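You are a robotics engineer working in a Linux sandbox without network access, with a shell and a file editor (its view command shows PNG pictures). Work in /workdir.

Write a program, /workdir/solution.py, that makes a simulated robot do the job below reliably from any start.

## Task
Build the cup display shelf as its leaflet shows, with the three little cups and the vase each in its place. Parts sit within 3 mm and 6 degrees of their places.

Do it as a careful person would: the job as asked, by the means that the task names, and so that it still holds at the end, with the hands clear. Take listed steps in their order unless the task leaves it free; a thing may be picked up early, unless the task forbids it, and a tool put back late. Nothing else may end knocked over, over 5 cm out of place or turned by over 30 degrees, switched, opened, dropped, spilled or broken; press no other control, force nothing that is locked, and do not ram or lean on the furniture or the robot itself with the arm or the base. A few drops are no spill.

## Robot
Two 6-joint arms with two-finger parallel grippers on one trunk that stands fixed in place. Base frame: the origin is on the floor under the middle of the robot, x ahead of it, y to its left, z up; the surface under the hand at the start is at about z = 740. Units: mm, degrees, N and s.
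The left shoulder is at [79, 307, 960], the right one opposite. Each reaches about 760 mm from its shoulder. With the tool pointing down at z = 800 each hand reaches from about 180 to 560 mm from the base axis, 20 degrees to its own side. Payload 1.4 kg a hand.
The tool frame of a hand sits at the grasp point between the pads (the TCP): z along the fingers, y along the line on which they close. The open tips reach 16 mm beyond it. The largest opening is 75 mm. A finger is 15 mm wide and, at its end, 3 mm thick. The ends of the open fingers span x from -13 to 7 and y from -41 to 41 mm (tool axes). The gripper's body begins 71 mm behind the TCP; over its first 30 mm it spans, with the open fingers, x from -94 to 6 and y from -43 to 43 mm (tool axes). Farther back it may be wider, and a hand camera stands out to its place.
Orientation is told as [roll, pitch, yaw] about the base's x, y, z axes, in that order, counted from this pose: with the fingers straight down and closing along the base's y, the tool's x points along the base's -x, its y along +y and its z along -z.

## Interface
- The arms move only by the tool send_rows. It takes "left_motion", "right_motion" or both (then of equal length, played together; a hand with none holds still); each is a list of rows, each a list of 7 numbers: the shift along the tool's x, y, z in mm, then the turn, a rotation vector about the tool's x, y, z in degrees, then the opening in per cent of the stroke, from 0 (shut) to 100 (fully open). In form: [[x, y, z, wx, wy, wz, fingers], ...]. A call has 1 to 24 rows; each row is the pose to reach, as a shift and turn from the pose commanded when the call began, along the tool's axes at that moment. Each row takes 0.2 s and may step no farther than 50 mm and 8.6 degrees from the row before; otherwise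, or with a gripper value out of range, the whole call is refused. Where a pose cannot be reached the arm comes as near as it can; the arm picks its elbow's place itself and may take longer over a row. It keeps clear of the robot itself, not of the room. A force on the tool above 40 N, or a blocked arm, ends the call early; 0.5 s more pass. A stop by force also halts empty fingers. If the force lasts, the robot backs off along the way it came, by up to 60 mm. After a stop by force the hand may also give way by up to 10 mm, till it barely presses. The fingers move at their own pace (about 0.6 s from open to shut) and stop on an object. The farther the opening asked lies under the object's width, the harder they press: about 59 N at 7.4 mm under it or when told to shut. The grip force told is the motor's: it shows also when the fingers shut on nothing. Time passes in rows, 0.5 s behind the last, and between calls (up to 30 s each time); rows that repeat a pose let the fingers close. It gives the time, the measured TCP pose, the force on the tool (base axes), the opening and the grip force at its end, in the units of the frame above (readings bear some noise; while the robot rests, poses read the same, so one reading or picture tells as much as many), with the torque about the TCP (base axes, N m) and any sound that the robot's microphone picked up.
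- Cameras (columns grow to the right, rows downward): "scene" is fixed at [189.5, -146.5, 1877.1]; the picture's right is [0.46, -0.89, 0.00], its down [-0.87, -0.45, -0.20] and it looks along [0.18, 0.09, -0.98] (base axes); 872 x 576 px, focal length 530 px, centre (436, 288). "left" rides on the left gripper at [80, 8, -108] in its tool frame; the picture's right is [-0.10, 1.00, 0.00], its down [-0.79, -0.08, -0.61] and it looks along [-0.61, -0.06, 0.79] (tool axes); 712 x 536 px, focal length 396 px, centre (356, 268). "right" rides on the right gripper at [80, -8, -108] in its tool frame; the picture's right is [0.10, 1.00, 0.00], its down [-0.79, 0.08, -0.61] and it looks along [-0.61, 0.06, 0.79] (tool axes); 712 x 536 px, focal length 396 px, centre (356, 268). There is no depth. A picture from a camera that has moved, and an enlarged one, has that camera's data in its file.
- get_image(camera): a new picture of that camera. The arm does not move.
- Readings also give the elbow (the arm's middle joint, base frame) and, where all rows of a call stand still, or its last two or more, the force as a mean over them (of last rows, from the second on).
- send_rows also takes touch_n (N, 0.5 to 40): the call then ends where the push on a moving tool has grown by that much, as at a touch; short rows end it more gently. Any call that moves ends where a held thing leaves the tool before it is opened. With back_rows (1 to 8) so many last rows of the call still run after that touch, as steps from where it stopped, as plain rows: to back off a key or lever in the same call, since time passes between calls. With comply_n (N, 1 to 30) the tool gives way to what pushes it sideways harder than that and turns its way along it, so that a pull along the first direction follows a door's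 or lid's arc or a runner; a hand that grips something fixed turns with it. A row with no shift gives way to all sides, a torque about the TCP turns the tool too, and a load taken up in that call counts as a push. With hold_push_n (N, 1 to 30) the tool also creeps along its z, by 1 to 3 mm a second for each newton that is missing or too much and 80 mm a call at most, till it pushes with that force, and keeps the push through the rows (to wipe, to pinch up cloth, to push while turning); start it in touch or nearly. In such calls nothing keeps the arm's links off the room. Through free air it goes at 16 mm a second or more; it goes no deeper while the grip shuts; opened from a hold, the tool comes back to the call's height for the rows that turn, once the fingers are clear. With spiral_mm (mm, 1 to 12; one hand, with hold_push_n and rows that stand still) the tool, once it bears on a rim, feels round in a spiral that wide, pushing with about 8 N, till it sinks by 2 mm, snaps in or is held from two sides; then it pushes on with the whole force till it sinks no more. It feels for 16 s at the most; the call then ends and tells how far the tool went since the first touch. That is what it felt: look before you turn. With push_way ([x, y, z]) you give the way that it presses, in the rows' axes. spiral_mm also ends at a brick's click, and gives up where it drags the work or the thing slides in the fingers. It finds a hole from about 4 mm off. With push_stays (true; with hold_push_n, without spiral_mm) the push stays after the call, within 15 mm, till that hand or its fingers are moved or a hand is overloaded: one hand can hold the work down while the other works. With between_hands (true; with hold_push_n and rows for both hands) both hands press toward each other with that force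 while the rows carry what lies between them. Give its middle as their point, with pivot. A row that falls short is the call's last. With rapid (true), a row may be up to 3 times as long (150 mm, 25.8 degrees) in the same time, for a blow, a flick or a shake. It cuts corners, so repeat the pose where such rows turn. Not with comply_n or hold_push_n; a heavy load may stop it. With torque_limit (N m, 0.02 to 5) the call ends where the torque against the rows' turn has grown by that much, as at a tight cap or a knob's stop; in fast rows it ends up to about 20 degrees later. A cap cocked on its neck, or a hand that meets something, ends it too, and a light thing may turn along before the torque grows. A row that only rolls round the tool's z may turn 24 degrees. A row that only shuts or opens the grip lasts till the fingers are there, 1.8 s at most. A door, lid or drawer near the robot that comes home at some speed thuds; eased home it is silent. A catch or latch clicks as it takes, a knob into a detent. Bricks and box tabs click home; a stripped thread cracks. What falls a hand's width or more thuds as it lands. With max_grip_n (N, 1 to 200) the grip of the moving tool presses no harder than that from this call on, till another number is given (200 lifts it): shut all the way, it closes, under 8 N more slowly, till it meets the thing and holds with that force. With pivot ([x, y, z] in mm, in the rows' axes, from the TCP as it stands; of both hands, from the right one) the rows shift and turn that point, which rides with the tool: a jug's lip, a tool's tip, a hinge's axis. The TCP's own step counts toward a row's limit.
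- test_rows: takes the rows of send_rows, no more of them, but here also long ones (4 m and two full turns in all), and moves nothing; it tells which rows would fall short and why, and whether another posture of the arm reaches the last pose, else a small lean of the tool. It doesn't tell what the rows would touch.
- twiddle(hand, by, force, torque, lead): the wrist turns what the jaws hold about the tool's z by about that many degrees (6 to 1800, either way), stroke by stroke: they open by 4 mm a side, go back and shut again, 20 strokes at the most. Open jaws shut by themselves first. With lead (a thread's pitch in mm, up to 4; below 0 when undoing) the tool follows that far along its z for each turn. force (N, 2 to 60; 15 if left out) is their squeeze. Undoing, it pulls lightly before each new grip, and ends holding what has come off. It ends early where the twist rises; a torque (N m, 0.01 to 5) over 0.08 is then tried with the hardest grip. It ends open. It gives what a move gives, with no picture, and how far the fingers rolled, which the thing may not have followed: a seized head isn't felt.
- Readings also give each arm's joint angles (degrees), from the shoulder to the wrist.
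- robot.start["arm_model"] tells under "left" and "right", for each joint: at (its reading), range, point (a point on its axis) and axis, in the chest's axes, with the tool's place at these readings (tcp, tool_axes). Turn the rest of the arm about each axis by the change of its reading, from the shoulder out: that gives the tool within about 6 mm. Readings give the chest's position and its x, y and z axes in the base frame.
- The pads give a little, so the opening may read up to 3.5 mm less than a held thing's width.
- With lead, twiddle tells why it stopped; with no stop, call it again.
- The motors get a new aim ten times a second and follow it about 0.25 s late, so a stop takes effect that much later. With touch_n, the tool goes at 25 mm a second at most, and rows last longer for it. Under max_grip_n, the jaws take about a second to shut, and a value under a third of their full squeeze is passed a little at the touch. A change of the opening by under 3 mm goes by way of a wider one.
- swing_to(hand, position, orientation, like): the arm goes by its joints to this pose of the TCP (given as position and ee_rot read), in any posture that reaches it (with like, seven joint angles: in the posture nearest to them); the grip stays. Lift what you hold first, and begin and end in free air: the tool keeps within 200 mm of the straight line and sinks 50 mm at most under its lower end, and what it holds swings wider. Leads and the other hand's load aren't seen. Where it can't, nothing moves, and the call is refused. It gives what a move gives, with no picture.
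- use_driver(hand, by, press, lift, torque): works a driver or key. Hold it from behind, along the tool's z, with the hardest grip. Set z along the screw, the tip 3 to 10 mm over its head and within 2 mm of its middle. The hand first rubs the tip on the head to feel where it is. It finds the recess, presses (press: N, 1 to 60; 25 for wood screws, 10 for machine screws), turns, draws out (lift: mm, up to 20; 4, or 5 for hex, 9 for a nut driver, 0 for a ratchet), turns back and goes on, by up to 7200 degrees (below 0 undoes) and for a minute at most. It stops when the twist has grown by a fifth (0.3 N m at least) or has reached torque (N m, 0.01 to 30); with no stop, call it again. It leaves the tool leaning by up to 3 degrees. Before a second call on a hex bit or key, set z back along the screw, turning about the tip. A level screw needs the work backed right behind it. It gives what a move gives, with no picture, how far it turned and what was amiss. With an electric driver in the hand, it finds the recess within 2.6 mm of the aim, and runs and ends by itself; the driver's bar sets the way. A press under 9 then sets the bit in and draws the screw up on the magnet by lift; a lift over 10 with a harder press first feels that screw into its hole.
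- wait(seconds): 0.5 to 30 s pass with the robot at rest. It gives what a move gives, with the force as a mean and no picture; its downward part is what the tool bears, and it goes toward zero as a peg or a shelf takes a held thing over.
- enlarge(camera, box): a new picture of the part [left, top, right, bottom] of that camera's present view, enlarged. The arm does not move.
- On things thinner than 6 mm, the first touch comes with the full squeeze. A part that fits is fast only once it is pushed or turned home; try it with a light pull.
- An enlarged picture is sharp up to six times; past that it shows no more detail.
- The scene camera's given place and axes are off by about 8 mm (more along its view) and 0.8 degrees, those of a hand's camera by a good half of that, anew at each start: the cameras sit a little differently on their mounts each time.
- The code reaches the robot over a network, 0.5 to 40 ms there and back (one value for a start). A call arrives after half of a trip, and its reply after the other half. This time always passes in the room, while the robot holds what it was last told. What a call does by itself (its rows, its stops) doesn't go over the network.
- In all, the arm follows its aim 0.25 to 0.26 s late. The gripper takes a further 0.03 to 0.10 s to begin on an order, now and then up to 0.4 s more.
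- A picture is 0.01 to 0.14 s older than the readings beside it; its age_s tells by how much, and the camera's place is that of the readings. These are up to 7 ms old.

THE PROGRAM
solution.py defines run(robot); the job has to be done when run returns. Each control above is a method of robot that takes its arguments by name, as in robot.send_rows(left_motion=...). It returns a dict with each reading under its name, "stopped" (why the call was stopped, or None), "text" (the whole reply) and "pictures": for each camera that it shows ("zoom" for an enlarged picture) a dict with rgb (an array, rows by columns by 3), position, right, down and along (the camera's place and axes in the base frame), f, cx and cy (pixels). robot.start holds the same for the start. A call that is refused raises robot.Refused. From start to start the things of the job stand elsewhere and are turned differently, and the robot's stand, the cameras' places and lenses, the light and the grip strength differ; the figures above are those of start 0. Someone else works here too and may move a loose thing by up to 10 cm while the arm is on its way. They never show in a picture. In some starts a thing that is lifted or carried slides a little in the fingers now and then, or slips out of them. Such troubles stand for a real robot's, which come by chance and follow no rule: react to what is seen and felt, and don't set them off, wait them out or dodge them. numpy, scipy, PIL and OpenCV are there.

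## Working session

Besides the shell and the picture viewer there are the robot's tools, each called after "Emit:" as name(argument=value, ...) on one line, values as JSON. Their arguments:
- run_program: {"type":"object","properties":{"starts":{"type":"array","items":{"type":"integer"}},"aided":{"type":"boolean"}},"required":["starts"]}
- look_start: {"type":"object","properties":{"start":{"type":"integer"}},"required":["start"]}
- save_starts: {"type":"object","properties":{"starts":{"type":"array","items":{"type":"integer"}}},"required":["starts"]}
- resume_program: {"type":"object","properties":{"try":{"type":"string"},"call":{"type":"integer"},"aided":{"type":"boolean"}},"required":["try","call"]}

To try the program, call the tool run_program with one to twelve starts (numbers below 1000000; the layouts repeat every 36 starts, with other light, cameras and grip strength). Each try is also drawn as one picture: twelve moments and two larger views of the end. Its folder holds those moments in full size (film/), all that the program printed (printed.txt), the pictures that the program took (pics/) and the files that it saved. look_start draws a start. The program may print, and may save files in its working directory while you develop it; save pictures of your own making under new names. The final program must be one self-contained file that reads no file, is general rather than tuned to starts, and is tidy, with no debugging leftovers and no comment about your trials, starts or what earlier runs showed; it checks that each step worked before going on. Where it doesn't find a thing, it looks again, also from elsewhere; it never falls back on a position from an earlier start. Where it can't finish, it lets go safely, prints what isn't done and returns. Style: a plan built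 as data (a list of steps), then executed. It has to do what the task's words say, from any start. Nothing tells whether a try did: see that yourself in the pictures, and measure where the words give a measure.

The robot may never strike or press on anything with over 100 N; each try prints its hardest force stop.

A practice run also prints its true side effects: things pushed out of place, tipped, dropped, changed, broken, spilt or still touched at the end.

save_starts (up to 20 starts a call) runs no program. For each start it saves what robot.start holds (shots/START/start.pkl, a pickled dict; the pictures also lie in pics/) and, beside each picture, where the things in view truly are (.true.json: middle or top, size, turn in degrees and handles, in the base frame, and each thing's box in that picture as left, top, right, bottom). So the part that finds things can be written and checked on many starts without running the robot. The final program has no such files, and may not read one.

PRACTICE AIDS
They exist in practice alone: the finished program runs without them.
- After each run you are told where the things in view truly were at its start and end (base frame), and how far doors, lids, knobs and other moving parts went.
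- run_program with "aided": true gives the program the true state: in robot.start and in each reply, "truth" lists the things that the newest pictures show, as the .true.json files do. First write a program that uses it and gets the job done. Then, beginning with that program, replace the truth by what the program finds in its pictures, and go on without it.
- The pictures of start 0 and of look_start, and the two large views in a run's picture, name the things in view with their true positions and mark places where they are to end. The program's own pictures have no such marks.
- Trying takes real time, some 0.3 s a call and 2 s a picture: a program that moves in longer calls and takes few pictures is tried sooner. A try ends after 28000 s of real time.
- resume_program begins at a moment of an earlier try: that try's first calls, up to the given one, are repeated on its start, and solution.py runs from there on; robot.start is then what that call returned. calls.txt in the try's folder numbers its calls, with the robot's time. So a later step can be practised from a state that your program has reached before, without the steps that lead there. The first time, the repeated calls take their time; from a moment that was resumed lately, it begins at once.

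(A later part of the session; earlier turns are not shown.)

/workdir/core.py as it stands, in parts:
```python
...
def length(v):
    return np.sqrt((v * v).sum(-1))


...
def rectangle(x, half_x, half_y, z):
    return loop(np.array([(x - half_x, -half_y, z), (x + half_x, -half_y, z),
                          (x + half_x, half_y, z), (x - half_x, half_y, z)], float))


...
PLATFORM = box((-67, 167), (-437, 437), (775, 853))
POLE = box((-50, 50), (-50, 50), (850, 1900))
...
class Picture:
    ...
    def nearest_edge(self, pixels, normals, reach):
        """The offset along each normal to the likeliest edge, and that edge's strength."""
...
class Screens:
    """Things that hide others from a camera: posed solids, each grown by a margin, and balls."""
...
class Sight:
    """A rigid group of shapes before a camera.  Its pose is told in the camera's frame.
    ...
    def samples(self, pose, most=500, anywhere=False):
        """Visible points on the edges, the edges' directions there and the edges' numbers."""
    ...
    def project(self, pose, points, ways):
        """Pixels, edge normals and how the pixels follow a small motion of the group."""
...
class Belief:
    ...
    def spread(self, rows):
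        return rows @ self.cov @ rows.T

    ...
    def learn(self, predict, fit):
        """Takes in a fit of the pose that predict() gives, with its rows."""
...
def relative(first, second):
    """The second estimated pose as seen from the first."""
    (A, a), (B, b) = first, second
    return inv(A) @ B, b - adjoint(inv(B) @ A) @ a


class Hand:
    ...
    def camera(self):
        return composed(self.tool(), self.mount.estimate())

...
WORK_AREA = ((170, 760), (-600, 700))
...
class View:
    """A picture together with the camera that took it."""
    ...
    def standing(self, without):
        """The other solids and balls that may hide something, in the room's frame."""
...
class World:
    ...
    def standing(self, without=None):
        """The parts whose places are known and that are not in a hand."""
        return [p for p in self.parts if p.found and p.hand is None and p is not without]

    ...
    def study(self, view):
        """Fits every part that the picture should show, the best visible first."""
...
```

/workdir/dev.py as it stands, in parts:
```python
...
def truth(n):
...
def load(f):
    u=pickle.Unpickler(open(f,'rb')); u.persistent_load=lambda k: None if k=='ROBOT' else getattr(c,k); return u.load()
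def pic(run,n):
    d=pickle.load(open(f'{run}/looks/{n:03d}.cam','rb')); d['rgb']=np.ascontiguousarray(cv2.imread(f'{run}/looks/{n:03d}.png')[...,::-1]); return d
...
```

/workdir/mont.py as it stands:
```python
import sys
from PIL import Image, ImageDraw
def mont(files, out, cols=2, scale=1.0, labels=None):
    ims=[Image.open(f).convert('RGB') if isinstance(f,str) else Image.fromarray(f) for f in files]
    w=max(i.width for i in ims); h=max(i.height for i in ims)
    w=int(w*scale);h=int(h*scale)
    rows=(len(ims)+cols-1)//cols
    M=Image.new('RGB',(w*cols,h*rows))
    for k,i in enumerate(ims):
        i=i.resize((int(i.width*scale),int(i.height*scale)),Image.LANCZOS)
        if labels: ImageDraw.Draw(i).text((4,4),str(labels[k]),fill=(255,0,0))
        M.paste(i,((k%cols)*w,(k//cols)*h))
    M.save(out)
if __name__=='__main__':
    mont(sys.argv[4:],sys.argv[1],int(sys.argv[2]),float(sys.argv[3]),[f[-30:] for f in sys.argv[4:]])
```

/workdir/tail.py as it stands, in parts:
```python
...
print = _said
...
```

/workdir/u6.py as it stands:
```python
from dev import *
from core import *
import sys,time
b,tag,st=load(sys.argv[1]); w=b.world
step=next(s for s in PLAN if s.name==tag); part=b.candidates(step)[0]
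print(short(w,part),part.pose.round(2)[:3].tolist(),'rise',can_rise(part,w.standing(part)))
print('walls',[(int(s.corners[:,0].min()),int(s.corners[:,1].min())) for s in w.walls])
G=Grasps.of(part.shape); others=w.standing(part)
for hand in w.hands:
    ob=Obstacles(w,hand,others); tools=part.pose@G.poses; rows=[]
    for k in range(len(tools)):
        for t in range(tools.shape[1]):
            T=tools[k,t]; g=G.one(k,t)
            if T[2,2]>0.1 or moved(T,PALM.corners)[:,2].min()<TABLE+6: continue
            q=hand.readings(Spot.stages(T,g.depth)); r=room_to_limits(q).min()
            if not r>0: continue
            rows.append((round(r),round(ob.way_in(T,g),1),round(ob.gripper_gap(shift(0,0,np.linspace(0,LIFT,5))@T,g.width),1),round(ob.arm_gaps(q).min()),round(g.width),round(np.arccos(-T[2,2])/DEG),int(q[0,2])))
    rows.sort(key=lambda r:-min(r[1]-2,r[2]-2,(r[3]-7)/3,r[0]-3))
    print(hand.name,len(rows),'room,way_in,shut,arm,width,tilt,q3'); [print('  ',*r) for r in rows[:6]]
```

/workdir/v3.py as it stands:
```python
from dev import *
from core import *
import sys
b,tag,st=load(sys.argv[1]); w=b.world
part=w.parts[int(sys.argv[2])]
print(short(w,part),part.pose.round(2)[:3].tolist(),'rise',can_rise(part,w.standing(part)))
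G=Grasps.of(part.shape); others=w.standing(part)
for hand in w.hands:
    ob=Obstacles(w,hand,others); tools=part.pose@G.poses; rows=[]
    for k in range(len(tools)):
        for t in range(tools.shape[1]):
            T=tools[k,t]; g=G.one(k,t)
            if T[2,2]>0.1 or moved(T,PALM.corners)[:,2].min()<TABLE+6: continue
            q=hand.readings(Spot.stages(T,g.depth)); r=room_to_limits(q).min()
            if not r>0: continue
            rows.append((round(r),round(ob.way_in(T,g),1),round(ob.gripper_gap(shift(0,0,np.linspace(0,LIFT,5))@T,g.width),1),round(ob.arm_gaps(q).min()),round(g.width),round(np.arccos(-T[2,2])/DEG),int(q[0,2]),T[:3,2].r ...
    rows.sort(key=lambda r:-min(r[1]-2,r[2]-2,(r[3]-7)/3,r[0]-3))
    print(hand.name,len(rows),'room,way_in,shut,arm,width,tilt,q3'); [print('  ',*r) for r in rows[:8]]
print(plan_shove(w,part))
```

View /workdir/runs/027_start35/film.png

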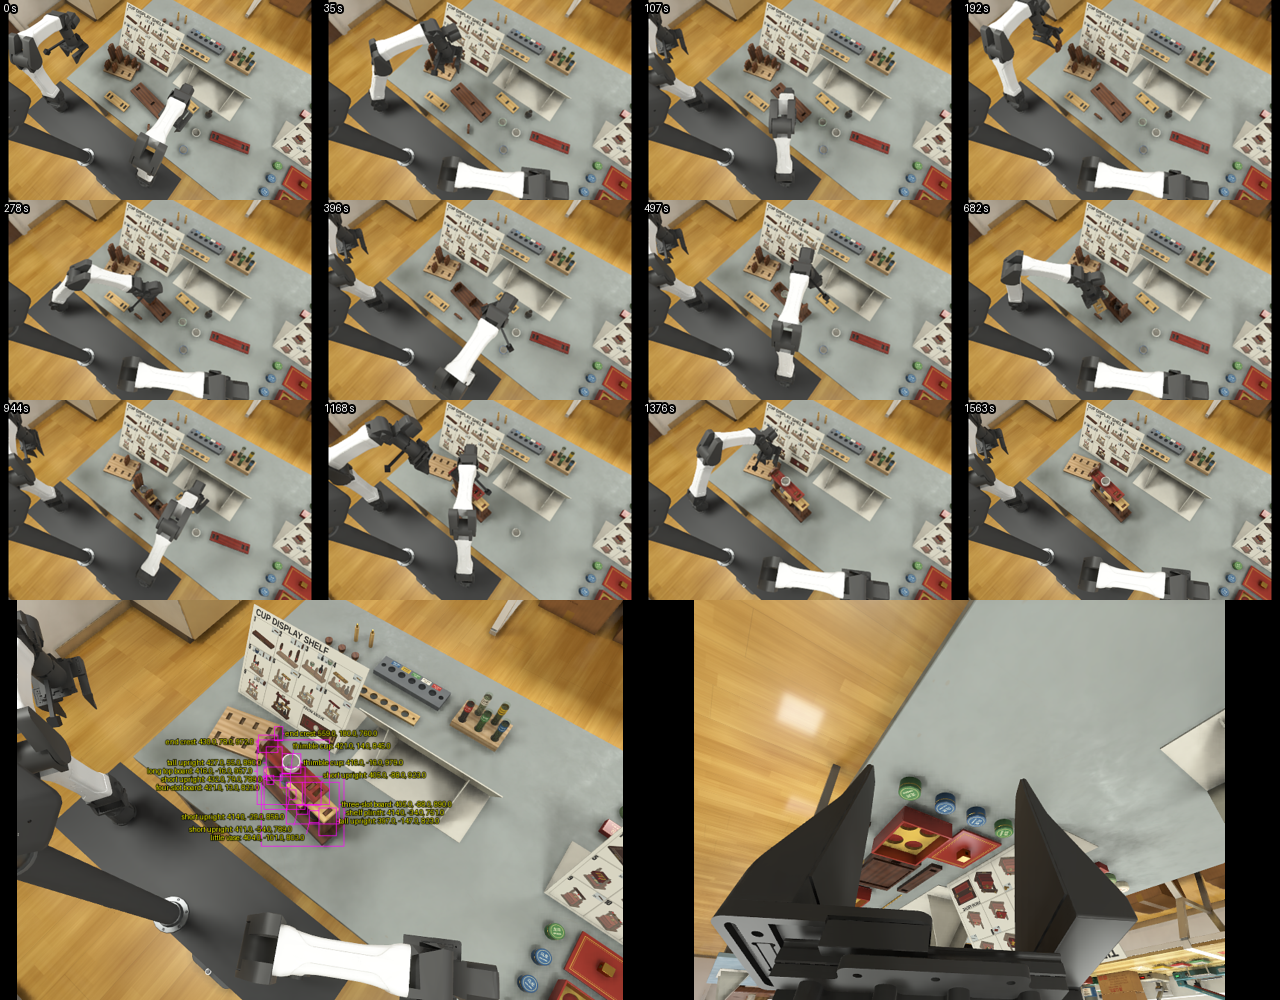

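```bash
cd /workdir && sed -n 1,45p runs/027_start31/log.txt | grep -v travel | cut -c1-260; python mont.py m.png 3 0.62 runs/027_start31/looks/00{5,9}.jpg runs/027_start31/looks/01{3,6,7}.jpg runs/027_start31/looks/098.jpg
```

```text
[  22 c5 t16] look 1 scene 3 good +vase5[ 427 -363  740] +cup14[ 435 -430  740] +cup15[ 409 -201  740]
[  35 c8 t24] look 2 left 6 good +holder1[342 336 740] +tall6[397 400 756] +tall7[386 351 756] +short8[319 417 756] +short9[308 369 756] +short10[376 303 756] +short11[365 254 756]
[  49 c11 t33] look 3 left 6 good holder1(0.97 n113 d4.1) tall6(0.94 n98 d7.7) tall7(0.95 n139 d6.1) short8(0.93 n110 d6.4) short9(0.98 n102 d4.4) short10(0.87 n109 d5.0)
[  60 c13 t38] look 4 left 4 good +four2[435 104 740]
[  72 c15 t44] look 5 left 11 good +plinth0[312  18 740] +top4[ 323 -288  740] vase5(1.00 n56 d76.7) +crest12[479 321 751] cup14(0.77 n62 d79.2) cup15(0.90 n41 d68.7)
[  88 c19 t59] look 6 right 6 good
[  96 c21 t64] look 7 right 4 good
[ 107 c24 t71] look 8 right 5 good +three3[431 -76 740]
[ 117 c26 t77] look 9 right 8 good
[ 130 c30 t89] look 10 left 5 good
[ 144 c32 t94] look 11 left 3 good +crest13[506 428 751]
[ 162 c34 t100] look 12 left 3 good
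[ 180 c37 t108] look 13 left 9 good +cup16[362 491 752]
[ 200 c39 t115] look 14 left 6 good LOST:cup16[362 491 752]
[ 218 c41 t124] look 15 left 8 good
[ 230 c43 t130] look 16 left 9 good +cup16[234 393 761]
[ 248 c46 t138] look 17 left 8 good cup16(0.69 n91 d129.1)
[ 249 c46 t138] ===== think snapshot at call 46
[ 376 c46 t138] ===== low left upright snapshot at call 46
[ 378 c46 t138] TRANSFER short11 left w12 depth 35 tilt 0>0 [367. 258. 756.] -> [320. 133. 762.] GOAL q [ -8.  29.  20. -47.   1.  -3.] [-29.  27.  21. -46.   1.  24.]
[ 406 c49 t175] look 18 left 10 good short11(0.95 n164 d0.0)
[ 409 c50 t178]    slide l x1 way 36 err [1.2 0.2 0.1] 0.1deg dq [ 0.09  0.13 -0.25  0.02 -0.05 -0.07] F [-0.1, -0.8, 0.3] w31.9
[ 411 c51 t178] look 19 left 10 good short11(0.93 n199 d0.0)
[ 412 c52 t180]    ease l x1 way 1 err [-0.   0.7 -0.7] 0.2deg dq [ 0.21  0.07  0.08 -0.13 -0.15 -0.02] F [1.5, -0.3, 0.4] w31.9
```

View /workdir/m.png

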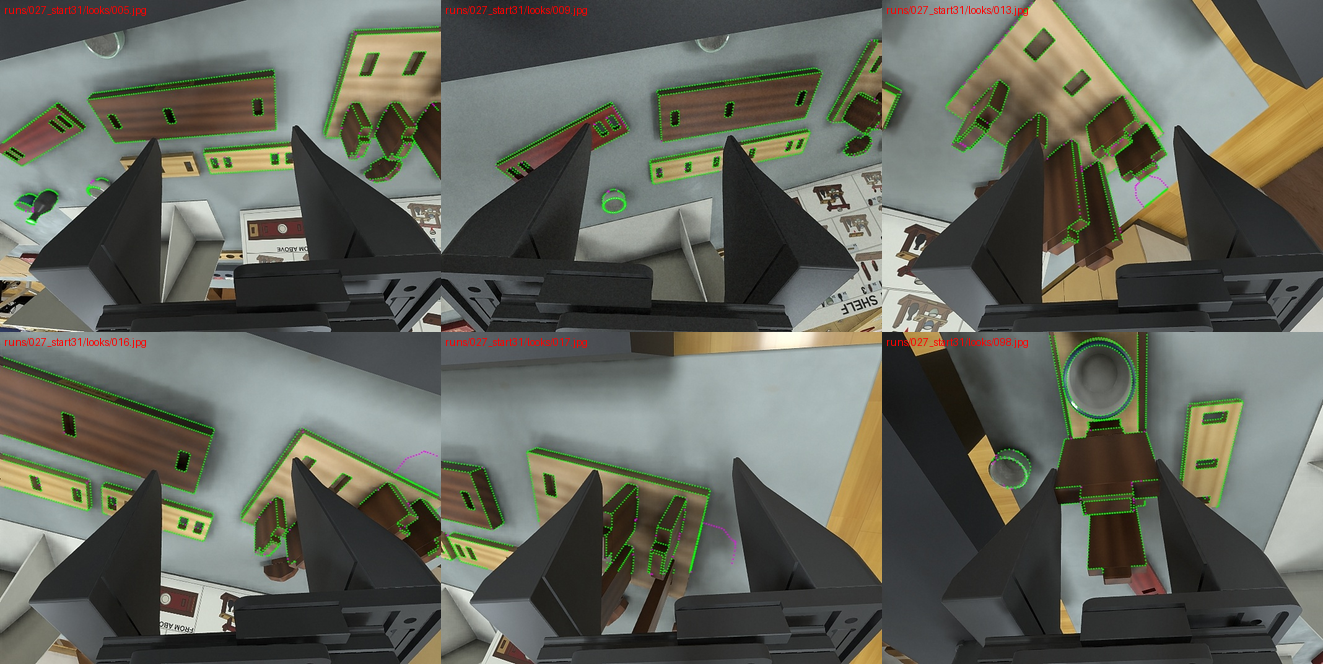

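```bash
cd /workdir && cat src/c_*.py src/d_*.py
```

```text
# ---------------------------------------------------------------- fitting shapes to pictures

RANDOM = np.random.default_rng(1)
BINS = 8
WEAKEST_EDGE = 0.3
HUES = {'red': (-8, 15, 1.5), 'brown': (15, 52, 1.0), 'pale': (38, 57, 0.55), 'yellow': (48, 72, 0.56)}


class Picture:
    def __init__(self, data):
        self.rgb, self.f = data['rgb'], data['f']
        self.centre = np.array([data['cx'], data['cy']]) - 0.5
        self.size = np.array(self.rgb.shape[1::-1])
        mix = np.float32([[0.3, 0.5, 0.2], [1.2, 0, -1.2], [1.2, -1.2, 0]])
        self.tones = cv2.transform(np.sqrt(self.rgb.astype(np.float32) + 8), mix)
        logs = np.log(cv2.GaussianBlur(self.rgb, (0, 0), 1).astype(np.float32) + 8)
        self.hues = cv2.transform(logs, np.float32([[1, -1, 0], [0, 1, -1], [0, 1, 0]]))
        self.edge_gaps = None

    def balance(self, table_pixels):
        """From now on colours are told against that of the table, which most of these pixels show."""
        hues = self.hues[self.cells(table_pixels)]
        grey = hues[(np.abs(hues[:, 0] + 0.05) < 0.15) & (np.abs(hues[:, 1]) < 0.2) & (hues[:, 2] > 4.3)]
        self.hues -= np.median(grey, 0) if len(grey) > 20 else np.float32([-0.04, 0.02, 5])

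    def coloured(self, pixels, colour):
        red, yellow, light = np.moveaxis(self.hues[self.cells(pixels)], -1, 0)
        strength, angle = np.hypot(red, yellow), np.arctan2(yellow, red) / DEG
        if colour == 'black':
            return (light < -0.35) & (strength < 0.14)
        if colour == 'table':
            return (strength < 0.04) & (light < 0.25)
        if colour == 'glaze':
            return (strength < 0.1) | (red < 0)
        low, high, most = HUES[colour]
        return (strength > 0.08) & (strength < most) & (angle > low) & (angle < high)

    def pixels(self, points):
        return points[..., :2] / np.maximum(points[..., 2:], 1) * self.f + self.centre

    def holds(self, points, border=4):
        uv = self.pixels(points)
        return (points[..., 2] > 25) & ((uv > border) & (uv < self.size - 1 - border)).all(-1)

    def cells(self, pixels):
        uv = (pixels + 0.5).astype(np.int32)
        return uv[..., 1].clip(0, self.size[1] - 1), uv[..., 0].clip(0, self.size[0] - 1)

    def gap_to_edge(self, pixels, normals):
        """How many pixels away the nearest edge with about that normal is."""
        if self.edge_gaps is None:
            smooth = cv2.GaussianBlur(self.tones, (0, 0), 0.9)
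            dx, dy = [(cv2.Sobel(smooth, -1, *d) * 25).astype(np.int16) for d in ((1, 0), (0, 1))]
            rows, cols = np.nonzero(cv2.Canny(dx, dy, 24, 44, L2gradient=True))
            slope = dx[rows, cols].astype(float) + 1j * dy[rows, cols]
            angle = np.angle((slope ** 2).sum(1)) / (2 * np.pi) * BINS
            self.edge_gaps = np.empty((BINS,) + self.rgb.shape[:2], np.float16)
            for b in range(BINS):
                blank = np.ones(self.rgb.shape[:2], np.uint8)
                near = np.abs((angle - b + BINS / 2) % BINS - BINS / 2) < 0.95
                blank[rows[near], cols[near]] = 0
                self.edge_gaps[b] = cv2.distanceTransform(blank, cv2.DIST_L2, 3).clip(max=99)
        bins = np.rint(np.arctan2(normals[..., 1], normals[..., 0]) / np.pi * BINS).astype(int) % BINS
        return self.edge_gaps[(bins, *self.cells(pixels))].astype(np.float32)

    def nearest_edge(self, pixels, normals, reach):
        """The offset along each normal to the likeliest edge, and that edge's strength."""
        steps = np.arange(-reach - 1.25, reach + 1.3, 0.5)
        along = normals[:, None, ::-1] * (-1, 1)
        line = pixels[:, None] + normals[:, None] * steps[:, None]
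        strips = [cv2.remap(self.tones, (line + along * k).astype(np.float32), None, cv2.INTER_CUBIC,
                            borderMode=cv2.BORDER_REPLICATE) for k in (-1.5, 0, 1.5)]
        profile = sum(strips) / 3
        rise = length(profile[:, 3:] - profile[:, :-3])
        askew = length(strips[2] - strips[0])
        steps = (steps[3:] + steps[:-3])[1:-1] / 2
        before, peak, after = rise[:, :-2], rise[:, 1:-1], rise[:, 2:]
        strength = (peak - (askew[:, 2:-3] + askew[:, 3:-2]) / 2) * ((peak >= before) & (peak > after))
        merit = np.sqrt(strength.clip(0, 2.5)) * np.exp(-0.5 * (steps / (0.6 * reach)) ** 2)
        best = np.arange(len(pixels)), merit.argmax(1)
        bend = np.minimum(before[best] - 2 * peak[best] + after[best], -1e-6)
        return steps[best[1]] + (0.25 * (before[best] - after[best]) / bend).clip(-0.3, 0.3), strength[best]


class Screens:
    """Things that hide others from a camera: posed solids, each grown by a margin, and balls."""

    def __init__(self, solids=(), balls=np.zeros((0, 4))):
        self.solids = [(s, inv(T), grow) for s, T, grow in solids]
        self.bounds = np.array([[*moved(T, s.centre[None])[0], s.radius + max(grow, 0)] for s, T, grow in solids])
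        self.balls = balls

    def hide(self, eye, points):
        hidden = self.crossed(self.balls, eye, points).any(0)
        if self.solids:
            for (solid, T, grow), near in zip(self.solids, self.crossed(self.bounds, eye, points)):
                near &= ~hidden
                if near.any():
                    hidden[near] = solid.blocks(moved(T, eye[None])[0], moved(T, points[near]), grow)
        return hidden

    @staticmethod
    def crossed(balls, eye, points):
        far, centres = length(points - eye), balls[:, :3] - eye
        ahead = centres @ ((points - eye) / far[:, None]).T
        t = ahead.clip(0, far)
        return (centres ** 2).sum(1)[:, None] - 2 * t * ahead + t * t < balls[:, 3:] ** 2


class Sight:
    """A rigid group of shapes before a camera.  Its pose is told in the camera's frame.

    stand: the group's pose in the room; around: screens in the room; fixed: screens that ride with
    the camera, in its frame.
    """

    def __init__(self, picture, group, stand=shift(0, 0, 2 * TABLE), around=Screens(), fixed=Screens()):
        self.picture, self.group, self.around, self.fixed, self.stand = picture, group, around, fixed, stand
        self.own = Screens([(s, T, -0.9 if shape.profile is not None else -0.35)
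                            for shape, T in group for s in shape.solids])

    def shown(self, pose, points):
        eye, keep = inv(pose)[:3, 3], self.picture.holds(moved(pose, points))
        keep[keep] = ~self.fixed.hide(np.zeros(3), moved(pose, points[keep]))
        keep[keep] = ~self.own.hide(eye, points[keep])
        keep[keep] = ~self.around.hide((self.stand @ inv(pose))[:3, 3], moved(self.stand, points[keep]))
        return keep

    def samples(self, pose, most=500, anywhere=False):
        """Visible points on the edges, the edges' directions there and the edges' numbers."""
        edges, numbers = [], []
        for shape, T in self.group:
            turned = shape.profile is not None
            lines = shape.outline(inv(pose @ T)[:3, 3]) if turned else shape.edges
            edges.append(moved(T, lines))
            numbers.append(len(numbers) * 1000 + np.arange(len(lines)) // (7 if turned else 1))
        edges, numbers = np.concatenate(edges), np.concatenate(numbers)
        edges += (TABLE + 0.9 - moved(self.stand, edges)[..., 2:]).clip(0, 2) * self.stand[2, :3]
        ends = self.picture.pixels(moved(pose, edges))
        long = length(ends[:, 1] - ends[:, 0]).clip(1e-3, 900)
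        counts = np.where(long > 1.2, np.maximum(long / max(4, long.sum() / most / 2), 1), 0).astype(int)
        which = np.repeat(np.arange(len(edges)), counts)
        share = (np.arange(len(which)) - (np.cumsum(counts) - counts)[which] + 0.5) / counts[which]
        ways = edges[which, 1] - edges[which, 0]
        points = edges[which, 0] + share[:, None] * ways
        keep = ~self.own.hide(inv(pose)[:3, 3], points) if anywhere else self.shown(pose, points)
        return points[keep], unit(ways[keep]), numbers[which][keep]

    def colour_share(self, pose):
        """The share of the group's visible surface that has its proper colour in the picture."""
        right = []
        for shape, T in self.group:
            points = moved(T, shape.core[self.shown(pose, moved(T, shape.skin))])
            right.append(self.picture.coloured(self.picture.pixels(moved(pose, points)), shape.colour))
        right = np.concatenate(right)
        return right.mean() if len(right) > 5 else 1.0

    def project(self, pose, points, ways):
        """Pixels, edge normals and how the pixels follow a small motion of the group."""
        local = moved(pose, points)
        pixels = self.picture.pixels(local)
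        normals = unit(self.picture.pixels(moved(pose, points + ways * 0.1)) - pixels)[:, ::-1] * (-1, 1)
        lens = np.zeros((len(points), 2, 3))
        lens[:, 0, 0] = lens[:, 1, 1] = 1
        lens[:, :, 2] = -local[:, :2] / local[:, 2:]
        slide = (lens * (self.picture.f / local[:, 2, None, None])) @ pose[:3, :3]
        return pixels, normals, np.concatenate([slide, np.cross(points[:, None], slide) * DEG], 2)

    def search(self, pose, root):
        """The likeliest motion of the group, in standard deviations, by a narrowing random search."""
        points, ways, _ = self.samples(pose, 120)
        best = np.zeros(root.shape[1])
        if len(points) < 6:
            return best
        pixels, normals, follow = self.project(pose, points, ways)
        follow = (follow @ root).reshape(-1, len(best))
        spread = follow.T @ follow / len(points)
        scale = np.sqrt(np.trace(spread))
        if scale < 1.2:
            return best
        tries = RANDOM.normal(size=(int(np.clip(scale * 150, 300, 2500)), len(best))) * 1.2
        tries[0], blur = 0, max(scale / 5, 1.5)
        while True:
            gaps = self.picture.gap_to_edge(pixels + (tries @ follow.T).reshape(len(tries), -1, 2), normals)
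            merit = 70 * (1 / (1 + (gaps / blur) ** 2)).mean(1) - 0.5 * (tries ** 2).sum(1)
            if blur < 1.0:
                return tries[merit.argmax()]
            seeds = tries[np.argsort(-merit)[:20]]
            step = np.linalg.cholesky(np.linalg.inv(np.eye(len(best)) + spread * (2.2 / blur) ** 2))
            tries = np.r_[seeds, np.repeat(seeds, 25, 0) + RANDOM.normal(size=(500, len(best))) @ step.T]
            blur *= 0.7

    def fit(self, pose, cov):
        """Fits the edges, starting from a pose with this covariance."""
        values, vectors = np.linalg.eigh(cov)
        root = vectors * np.sqrt(values.clip(0))
        z = self.search(pose, root)
        for reach in (3.5, 2.5, 2.0):
            found = pose @ motion(root @ z)
            points, ways, numbers = self.samples(found)
            if len(points) < 10:
                return None
            pixels, normals, follow = self.project(found, points, ways)
            offsets, strength = self.picture.nearest_edge(pixels, normals, reach)
            sharp = strength > WEAKEST_EDGE
            usable = sharp & ~crowded(pixels, normals)
            slope = np.einsum('ni,nij->nj', normals, follow)
            model_error = 0.18 * self.picture.f / moved(found, points)[:, 2]
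            start, rows = z, slope @ root
            for _ in range(5):
                miss = offsets - rows @ (z - start)
                trust = usable / (1 + (miss / (reach * 0.25)) ** 2) * (strength / 1.0).clip(0, 1)
                shared = np.bincount(numbers, trust)[numbers] / 2
                weight = trust / (0.1 + np.maximum(shared, 1) * (0.06 + model_error ** 2))
                z = np.linalg.solve(np.eye(6) + (rows.T * weight) @ rows, (rows.T * weight) @ (offsets + rows @ start))
        hits = sharp & (np.abs(offsets - rows @ (z - start)) < 0.9 + model_error)
        return Fit(pose @ motion(root @ z), (slope.T * weight) @ slope, hits.mean() * (length(z) < 5.5), len(points))


def crowded(pixels, normals):
    """Which edge points have a parallel edge so close by that the two blur into one."""
    across = np.abs(normals @ pixels.T - (normals * pixels).sum(1)[:, None])
    ways = normals[:, ::-1] * (-1, 1)
    along = np.abs(ways @ pixels.T - (ways * pixels).sum(1)[:, None])
    return ((across > 0.6) & (across < 2.6) & (along < 4) & (np.abs(normals @ normals.T) > 0.97)).any(1)


class Fit:
    """A fitted pose.

    match is the share of the visible edge points that lie on an edge in the picture, or 0 if the pose is unlikely.
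    """

    def __init__(self, pose, information, match, count):
        self.pose, self.information, self.match, self.count = pose, information, match, count
        self.good = False


# ---------------------------------------------------------------- what is believed

class Guess:
    """An estimated vector or pose.  The error of a pose is told in its own axes."""

    def __init__(self, belief, value, at):
        self.belief, self.value, self.at = belief, value, at

    def rows(self):
        return np.eye(self.at.stop - self.at.start, len(self.belief.cov), self.at.start)

    def estimate(self):
        return self.value, self.rows()

    def nudge(self, change):
        self.value = self.value + change if self.value.ndim == 1 else self.value @ motion(change)

    def restart(self, value, sigma, rows=None):
        """A new value, whose error follows the other errors by these rows and has this noise of its own."""
        cov = self.belief.cov
        rows = 0 * self.rows() if rows is None else rows
        mixed = rows @ cov
        own = mixed @ rows.T + np.diag(np.square(sigma))
        cov[self.at], cov[:, self.at] = mixed, mixed.T
        cov[self.at, self.at] = own
        self.value = value

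    def loosen(self, sigma):
        self.belief.cov[self.at, self.at] += np.diag(np.square(sigma))


class Belief:
    """A Kalman filter over all guesses."""

    def __init__(self):
        self.cov, self.guesses = np.zeros((0, 0)), []

    def add(self, value, sigma):
        guess = Guess(self, np.array(value, float), slice(len(self.cov), len(self.cov) + len(sigma)))
        self.cov = np.pad(self.cov, (0, len(sigma)))
        self.guesses.append(guess)
        guess.loosen(sigma)
        return guess

    def spread(self, rows):
        return rows @ self.cov @ rows.T

    def fix(self, rows):
        """Takes these errors to be nought from now on."""
        mixed = self.cov @ rows.T
        self.cov = self.cov - mixed @ np.linalg.solve(self.spread(rows), mixed.T)

    def learn(self, predict, fit):
        """Takes in a fit of the pose that predict() gives, with its rows."""
        pose, rows = predict()
        mixed, spread = self.cov @ rows.T, self.spread(rows)
        gain = mixed @ np.linalg.pinv(spread, 1e-9, hermitian=True)
        for _ in range(2):
            change = gain @ between(pose, fit.pose)
            for guess in self.guesses:
                guess.nudge(change[guess.at])
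            pose = predict()[0]
        self.cov = self.cov - mixed @ np.linalg.solve(np.eye(6) + fit.information @ spread, fit.information) @ mixed.T
        self.cov = (self.cov + self.cov.T) / 2


def composed(first, second):
    """The product of two estimated poses, each given with the rows that tell its error."""
    (A, a), (B, b) = first, second
    return A @ B, adjoint(inv(B)) @ a + b


def relative(first, second):
    """The second estimated pose as seen from the first."""
    (A, a), (B, b) = first, second
    return inv(A) @ B, b - adjoint(inv(B) @ A) @ a
```

```bash
cd /workdir && ls runs/027_start35/snap* | sort -t_ -k3 -n | head -3; grep -n "TRANSFER\|SAID" runs/027_start35/log.txt | head -8 | cut -c1-200; F=$(ls runs/027_start35/snap* | sort -t_ -k3 -n | head -1); OMP_NUM_THREADS=1 python v3.py $F 13 | cut -c1-200;  OMP_NUM_THREADS=1 python u6.py runs/027_start35/snap_661.pkl; sed -n 665,672p runs/027_start35/log.txt | cut -c1-200
```

```text
runs/027_start35/snap_24.pkl
runs/027_start35/snap_41.pkl
runs/027_start35/snap_73.pkl
22:[ 331 c24 t67] TRANSFER crest12 right w12 depth 30 tilt 10>10 [ 269. -136.  751.] -> [290. -40. 751.] station q [ 38.  35.  22. -48.   1.  -2.] [ 56.  46.   1. -40.  -7.  34.]
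47:[ 475 c41 t127] TRANSFER short8 left w56 depth 35 tilt 20>20 [432. 334. 756.] -> [428.  76. 762.] GOAL q [ 22.  35.  16. -51. -20.  84.] [-17.  39.   8. -52. -20. 101.]
78:[ 602 c73 t224] TRANSFER short11 left w12 depth 40 tilt 30>30 [547. 212. 756.] -> [406. -56. 762.] GOAL q [-13.  40.   2. -73.  14.  27.] [-50.  42.  -3. -66.  19.  39.]
117:[ 722 c116 t309] TRANSFER tall6 left w56 depth 45 tilt 30>30 [508. 357. 756.] -> [ 392. -149.  762.] GOAL q [ 15.  44. -11. -37. -30. -88.] [-49.  56. -35. -46. -23. -43.]
153:[ 832 c151 t385] TRANSFER cup15 right w45 depth 25 tilt 0>0 [ 420. -266.  740.] -> [417.  11. 762.] GOAL q [  9.  42.   7. -50.  -1.  24.] [ 47.  51. -16. -36.  -1. 110.]
193:[ 935 c183 t449] TRANSFER vase5 right w22 depth 30 tilt 20>20 [ 549. -360.  740.] -> [ 399. -102.  762.] GOAL q [ -17.   48.  -10.  -45.   17. -108.] [ 46.  37.   4. -38. -21.  80.]
253:[1122 c248 t564] TRANSFER vase5 right w22 depth 25 tilt 0>0 [ 397. -104.  762.] -> [ 399. -102.  762.] GOAL q [ 37.  34.   2. -37.  -1.  74.] [ 37.  35.   1. -37.  -1.  74.]
313:[1263 c303 t646] TRANSFER four2 left w56 depth 15 tilt 10>10 [286. 133. 740.] -> [416.  12. 817.] GOAL q [-39.  22.  43. -75.  -8. -48.] [-41.  45. -18. -36.  -9. -56.]
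crest13 [[0.33, 0.94, 0.0, 554.61], [-0.94, 0.33, -0.0, 177.78], [-0.0, -0.0, 1.0, 751.18]] rise True
left 107 room,way_in,shut,arm,width,tilt,q3
   47 -4.7 1.7 -12 12 60 23 [ 0.82  0.29 -0.5 ] [-0.47 -0.16 -0.87]
   40 -4.7 -3.8 -14 56 50 -1 [ 0.25 -0.72 -0.65] [-0.21  0.61 -0.76]
   40 -4.6 -5.3 -15 56 50 -1 [ 0.25 -0.72 -0.65] [-0.21  0.61 -0.76]
   59 -5.7 0.2 33 12 30 -4 [ 0.47  0.17 -0.87] [-0.82 -0.28 -0.5 ]
   38 -5.9 -4.6 -15 56 52 0 [ 0.26 -0.75 -0.61] [-0.2   0.58 -0.79]
   52 -6.0 1.4 0 12 52 18 [ 0.75  0.26 -0.61] [-0.58 -0.2  -0.79]
   0 -6.1 -6.1 -3 56 10 -17 [ 0.05 -0.16 -0.99] [ 0.32 -0.93  0.17]
   1 -5.4 -6.2 -1 56 10 -16 [ 0.05 -0.16 -0.99] [ 0.32 -0.93  0.17]
right 4 room,way_in,shut,arm,width,tilt,q3
   21 -4.7 1.7 -11 12 60 -45 [ 0.82  0.29 -0.5 ] [-0.47 -0.16 -0.87]
   35 -2.6 1.9 -38 12 70 -31 [ 0.89  0.31 -0.34] [-0.33 -0.11 -0.94]
   33 -0.1 2.4 -63 12 80 -26 [ 0.93  0.32 -0.18] [-0.17 -0.05 -0.98]
   13 -5.8 0.3 -86 12 90 -27 [ 0.94  0.33 -0.  ] [-0.  0. -1.]
(None, False)
crest13 [[0.33, 0.94, 0.01, 553.02], [-0.94, 0.33, -0.0, 179.73], [-0.01, -0.01, 1.0, 751.08]] rise True
walls [(790, -725), (610, -515), (600, -505), (590, -155), (600, -65), (610, 55), (620, 205), (579, 475)]
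left 107 room,way_in,shut,arm,width,tilt,q3
   3 1.5 2.0 20 56 30 -3
   50 1.9 2.2 5 56 40 -6
   2 2.8 3.0 14 56 20 -8
   63 0.8 0.8 12 12 40 8
   60 0.7 0.7 15 12 30 -2
   65 0.8 0.7 12 12 37 6
right 4 room,way_in,shut,arm,width,tilt,q3
   35 -3.2 1.8 -37 12 70 -31
   21 0.9 1.6 -39 12 60 -44
   34 -6.3 2.4 -63 12 80 -25
   13 -11.5 0.5 -86 12 90 -26
[2539 c653 t1328] ===== right crest snapshot at call 653
[2558 c655 t1342]    travel r x2 way 460 err [ 1.2 -1.1 -0.4] 0.3deg dq [ 0.11  0.06  0.06 -0.41  0.01 -0.06] F [-0.5, -0.2, -1.8] w65.1
[2563 c656 t1348]    travel l x1 way 243 err [-1.2  0.4 -0.1] 0.3deg dq [ 0.06 -0.34  0.59 -0.35 -0.06  0.25] F [-0.3, -0.6, -0.9] w74.7
[2564 c657 t1348] look 216 left 5 good
[2564 c657 t1348] MAKEWAY crest13 [[0.33, 0.94, 0.01, 553.02], [-0.94, 0.33, -0.0, 179.73], [-0.01, -0.01, 1.0, 751.08]]
[2569 c657 t1348] SAID right crest: there is no way to grip it as it lies
[2569 c657 t1348] ===== right crest snapshot at call 657
[2585 c658 t1362]    travel l x1 way 12 err [ 0.4 -0.   0.5] 0.4deg dq [ 0.05 -0.2   0.26 -0.39 -0.17 -0.27] F [0.7, -0.1, -0.1] w74.7
```

```bash
cd /workdir && python mont.py m.png 3 0.62 runs/027_start35/looks/21{6,7,8}.jpg runs/027_start31/looks/001.jpg runs/027_start35/looks/00{1,3}.jpg; cat u24.py; cat t17.py
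```

```text
# redo the table map from a run's survey looks, and draw the walls into the scene picture
from dev import *
from core import *
import sys,os
ims=[]
for s in sys.argv[1:]:
    run=[r for r in sorted(glob.glob('runs/*_start'+s)) if 'think' in open(r+'/log.txt').read()][-1]
    b,tag,st=load(sorted(glob.glob(run+'/snap_*.pkl'),key=lambda f:int(f.split('_')[-1][:-4]))[0]); W=b.world; W.glances=[]
    old=[(int(q.corners[:,0].min())) for q in W.walls]
    for n in range(1,10):
        v=view_of(run,n); v.world.glances=[]; v.world.study(v); v.world.detect_missing(v); v.world.map_table(v); W.glances+=v.world.glances
        if n==1: pic1=v.picture
    W.find_walls(); print(s,[p.name for p in v.world.parts if not p.found],'near %d'%max(p.middle[0] for p in W.standing()),' '.join('%d:%d'%(q.corners[:,1].min(),q.corners[:,0].min()) for q in W.walls))
    img=pic1.rgb.copy(); C=inv(W.scene.value); seen,bare=W.table_map()
    p=moved(C,CELLS[(bare<0.5*seen)&(CELLS[:,0]>450)]); p=p[pic1.holds(p)]
    for u in pic1.pixels(p).astype(int): cv2.circle(img,tuple(map(int,u)),1,(0,0,255),-1)
    for q in W.walls:
        x=q.corners[:,0].min(); p=moved(C,np.array([[x,q.corners[:,1].min(),TABLE],[x,q.corners[:,1].max(),TABLE]]))
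        if p[:,2].min()>20: uv=pic1.pixels(p).astype(int); cv2.line(img,tuple(map(int,uv[0])),tuple(map(int,uv[1])),(255,0,0),2,cv2.LINE_AA)
    ims.append(img)
mont(ims,'m.png',3,0.7 if len(ims)>4 else 1)
from dev import *
from core import *
import time,sys,os
def setup(n):
    st=pickle.load(open(f'shots/{n}/start.pkl','rb')); TR=truth(n); w=World(st)
    for s,T in TR:
        p=next(p for p in w.parts if p.name==s and not p.found); p.guess.value=T; p.found=True
    w.seen[:]=1; w.bare[:]=CELLS[:,0]<max(p.middle[0] for p in w.parts if p.found)+55; w.find_walls(); w.bare[(CELLS[:,0]<w.kit_area.corners[:,0].min()-10)|(CELLS[:,1]>470)]=0
    for h in w.hands: h.q=np.array([60*h.side,-10,10,-15,0,0.])
    return w
class Ghost:
    def __init__(s,a,b): s.shape,s.pose=a,b
tl=lambda T:np.degrees(np.arccos(-T[2,2]))
def show(plan): return '%.0f'%plan[0]+''.join('[%s w%.0f t%.0f q%.0f]'%(l.hand.name[0],l.grasp.width,tl(T),l.hand.readings(T)[2]) for l in plan[1] for T in [l.spot.pose@l.twin@l.grasp.pose])
if __name__=='__main__':
  for n in map(int,sys.argv[1:]):
    w=setup(n); placed={'plinth':w.plinth}; out=[]; t0=time.time(); later=w.standing()
    for st in PLAN:
        goal=st.goal(placed); c=[p for p in later if p.shape is st.shape and isinstance(p,Part)]
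        if st.glaze: c=c[:1]
        if not c: out.append(st.name+':missing'); continue
        t=time.time(); plan,p=min([(plan_transfer(w,p,goal,[x for x in later if x is not p]),p) for p in c],key=lambda x:cost_of(x[0]))
        later.remove(p); txt=st.name.replace('upright','').replace(' ','')[:7]+' '+(show(plan) if plan else 'none')
        if cost_of(plan)>HARD:
            e=plan_transfer(w,p,goal,w.standing(p),later)
            if cost_of(e)<cost_of(plan)-1:
                txt+=' EARLY '+show(e)+str(e[1][-2].spot.pose[:2,3].round()); p.guess.value=e[1][-2].spot.pose
            elif not plan: txt+=' FAIL!!!'
        t=time.time()-t
        if cost_of(plan)>float(os.environ.get('C',10)) or t>8: out.append(txt+('(%.0fs)'%t if t>5 else ''))
        placed[st.name]=Ghost(p.shape,goal.pose); later.append(placed[st.name])
    print(n,'%.0fs'%(time.time()-t0),' | '.join(out),flush=True)
```

View /workdir/m.png

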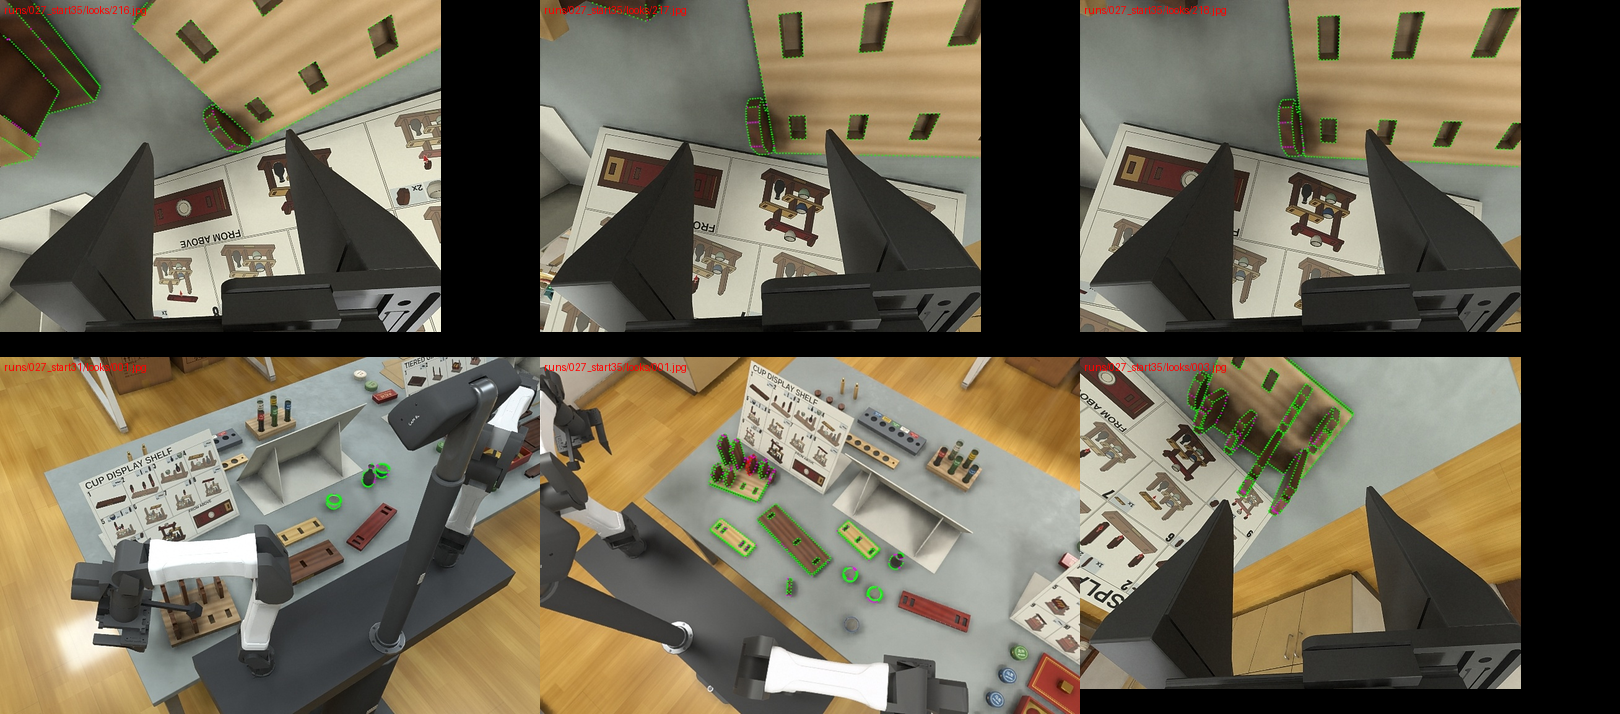

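```bash
cd /workdir && cp -r src src_bak7 && cat > v4.py <<'EOF'
from dev import *
from core import *
import os,sys
class Deck:
    profile, solids = None, [PLATFORM]
    edges = np.concatenate([rectangle(50, 117, 437, z) for z in (775, 853)])
def err(w,n):
    T=truth(n%36); e=[]
    for p in w.standing():
        c=[t for s,t in T if s==p.name]
        if c and not p.support:
            t=min(c,key=lambda t:length((t-p.pose)[:2,3])); e.append((p.pose-t)[:3,3])
    e=np.array(e); return np.median(e[length(e)<40],0).round(1)
ims=[]
for d in sorted(glob.glob('runs/02[367]_start*')):
    n=int(d.split('start')[1])
    try: w,h=load(d+'/looks/009.pkl')
    except Exception as e: continue
    w.__dict__.setdefault('glances',[]); w.__dict__.setdefault('area',WORK_AREA)
    e0=err(w,n)
    for h in w.hands: h.q=h.parking.copy()
    v=View(w,pic(d,1),None); w.study(v)
    e1=err(w,n); good=sum(bool(p.last_fit and p.last_fit.good) for p in w.parts)
    predict=lambda: relative(v.camera(),(np.eye(4),0*w.scene.rows()))
    pose,rows=predict()
    solids,balls_=v.standing([])
    s=Sight(v.picture,[(Deck,np.eye(4))],np.eye(4),Screens(solids[1:]+[(POLE,np.eye(4),0)],balls_))
    fit=s.fit(pose,w.belief.spread(rows))
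    if fit: w.belief.learn(predict,fit)
    print(n,e0,e1,good,'match %.2f n%d'%(fit.match,fit.count),err(w,n),flush=True)
    img=v.picture.rgb.copy(); pts,ww,_=s.samples(fit.pose); uv,nn,_=s.project(fit.pose,pts,ww); o,st=v.picture.nearest_edge(uv,nn,2.)
    for u,a,b in zip(uv,o,st): cv2.circle(img,(int(u[0]*16),int(u[1]*16)),20,(0,255,0) if abs(a)<1.2 and b>.3 else (255,0,255),-1,cv2.LINE_AA,4)
    ims.append(img)
mont(ims[::3][:9],'m.png',3,0.6)
EOF
OMP_NUM_THREADS=1 python v4.py
```

```text
74 [18.3 14.7  0. ] [18.5 14.4  0. ] 17 match 0.00 n100 [18.5 14.4  0. ]
75 [-0.7 12.3  0. ] [-0.5 12.5  0. ] 12 match 0.41 n289 [ 7.7 14.9  0. ]
78 [-0.5 -7.4  0. ] [-0.5 -7.4  0. ] 17 match 0.57 n143 [ 2.7 -6.7  0. ]
81 [1.1 3.5 0. ] [2.  3.6 0. ] 17 match 1.00 n173 [ 3.9 -0.6  0. ]
82 [ 0.4  3.8 -0. ] [ 0.   3.8 -0. ] 16 match 0.78 n156 [ 3.3  1.6 -0. ]
83 [-2.3  5.2  0. ] [-2.3  5.4  0. ] 15 match 0.58 n150 [5.2 8.1 0. ]
84 [-4.2  5.  -0. ] [-4.  5. -0.] 17 match 0.70 n145 [ 3.5  0.5 -0. ]
85 [-12.   -8.2   0. ] [-12.8  -8.3   0. ] 17 match 0.05 n130 [-17.6  -5.2   0. ]
86 [ 0.1  5.3 -0. ] [ 0.2  5.2 -0. ] 15 match 0.27 n279 [ 7.   3.2 -0. ]
87 [ 1.4 -1.1  0. ] [ 1.  -0.7  0. ] 16 match 0.54 n166 [4.8 5.6 0. ]
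88 [-6.5 10.3  0. ] [-6.8 10.3  0. ] 17 match 0.43 n291 [-7.   2.5  0. ]
89 [3.3 0.7 0. ] [3.4 0.9 0. ] 17 match 0.81 n323 [ 4.5 -0.1  0. ]
18 [12.9 -8.8  0. ] [12.8 -9.   0. ] 12 match 0.43 n261 [  6.9 -10.2  -0. ]
19 [-4.7 -1.  -0. ] [-5.  -0.9 -0. ] 16 match 0.48 n294 [ 2.9 -2.   0. ]
20 [-7.2 10.6  0. ] [-7.2 11.8 -0. ] 17 match 0.03 n117 [-5.6 10.1 -0. ]
21 [5.  3.1 0. ] [6.3 2.8 0. ] 17 match 0.59 n273 [6.7 6.6 0. ]
22 [-1.7 13.5  0. ] [-2.  13.6  0. ] 17 match 0.89 n349 [ 3.9 12.  -0. ]
23 [-0.6  2.3  0. ] [-1.5  2.   0. ] 16 match 0.50 n163 [3.6 6.6 0. ]
24 [3.5 9.  0. ] [3.3 8.8 0. ] 9 match 0.49 n215 [3.7 8.  0. ]
25 [6.5 0.6 0. ] [ 5.1 -0.1  0. ] 10 match 0.31 n287 [8.6 9.9 0. ]
26 [ 0.2 -9.  -0. ] [-0.3 -8.6 -0. ] 17 match 0.47 n261 [7.9 3.5 0. ]
27 [-18.6  -8.5  -0. ] [-16.8  -8.7  -0. ] 9 match 0.29 n219 [-11.8 -13.5   0. ]
28 [-2.1 -0.8 -0. ] [-2.2 -0.5  0. ] 11 match 0.41 n329 [  4.  -10.8  -0. ]
29 [ 4.5 -5.3  0. ] [ 4.3 -5.5  0. ] 14 match 0.41 n244 [ 8.2 -9.   0. ]
30 [ -6.2 -10.5   0. ] [ -6.3 -10.9   0. ] 17 match 0.38 n213 [-0.5 -8.1  0. ]
31 [ 0.8 -4.8  0. ] [ 1.1 -4.2  0. ] 8 match 0.00 n311 [6.6 2.1 0. ]
32 [-9.6  5.6  0. ] [-10.2   5.2   0. ] 17 match 0.46 n217 [1.3 6.9 0. ]
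33 [-6.6 -4.4 -0. ] [-7.1 -4.2 -0. ] 17 match 0.92 n165 [ 3.8 -0.3 -0. ]
34 [10.6 -2.7  0. ] [ 9.9 -2.9  0. ] 15 match 0.34 n331 [ 8.3 -0.2  0. ]
35 [-3.9 -2.8  0. ] [-4.2 -3.2  0. ] 17 match 0.79 n131 [ 4.2 -0.7  0. ]
```

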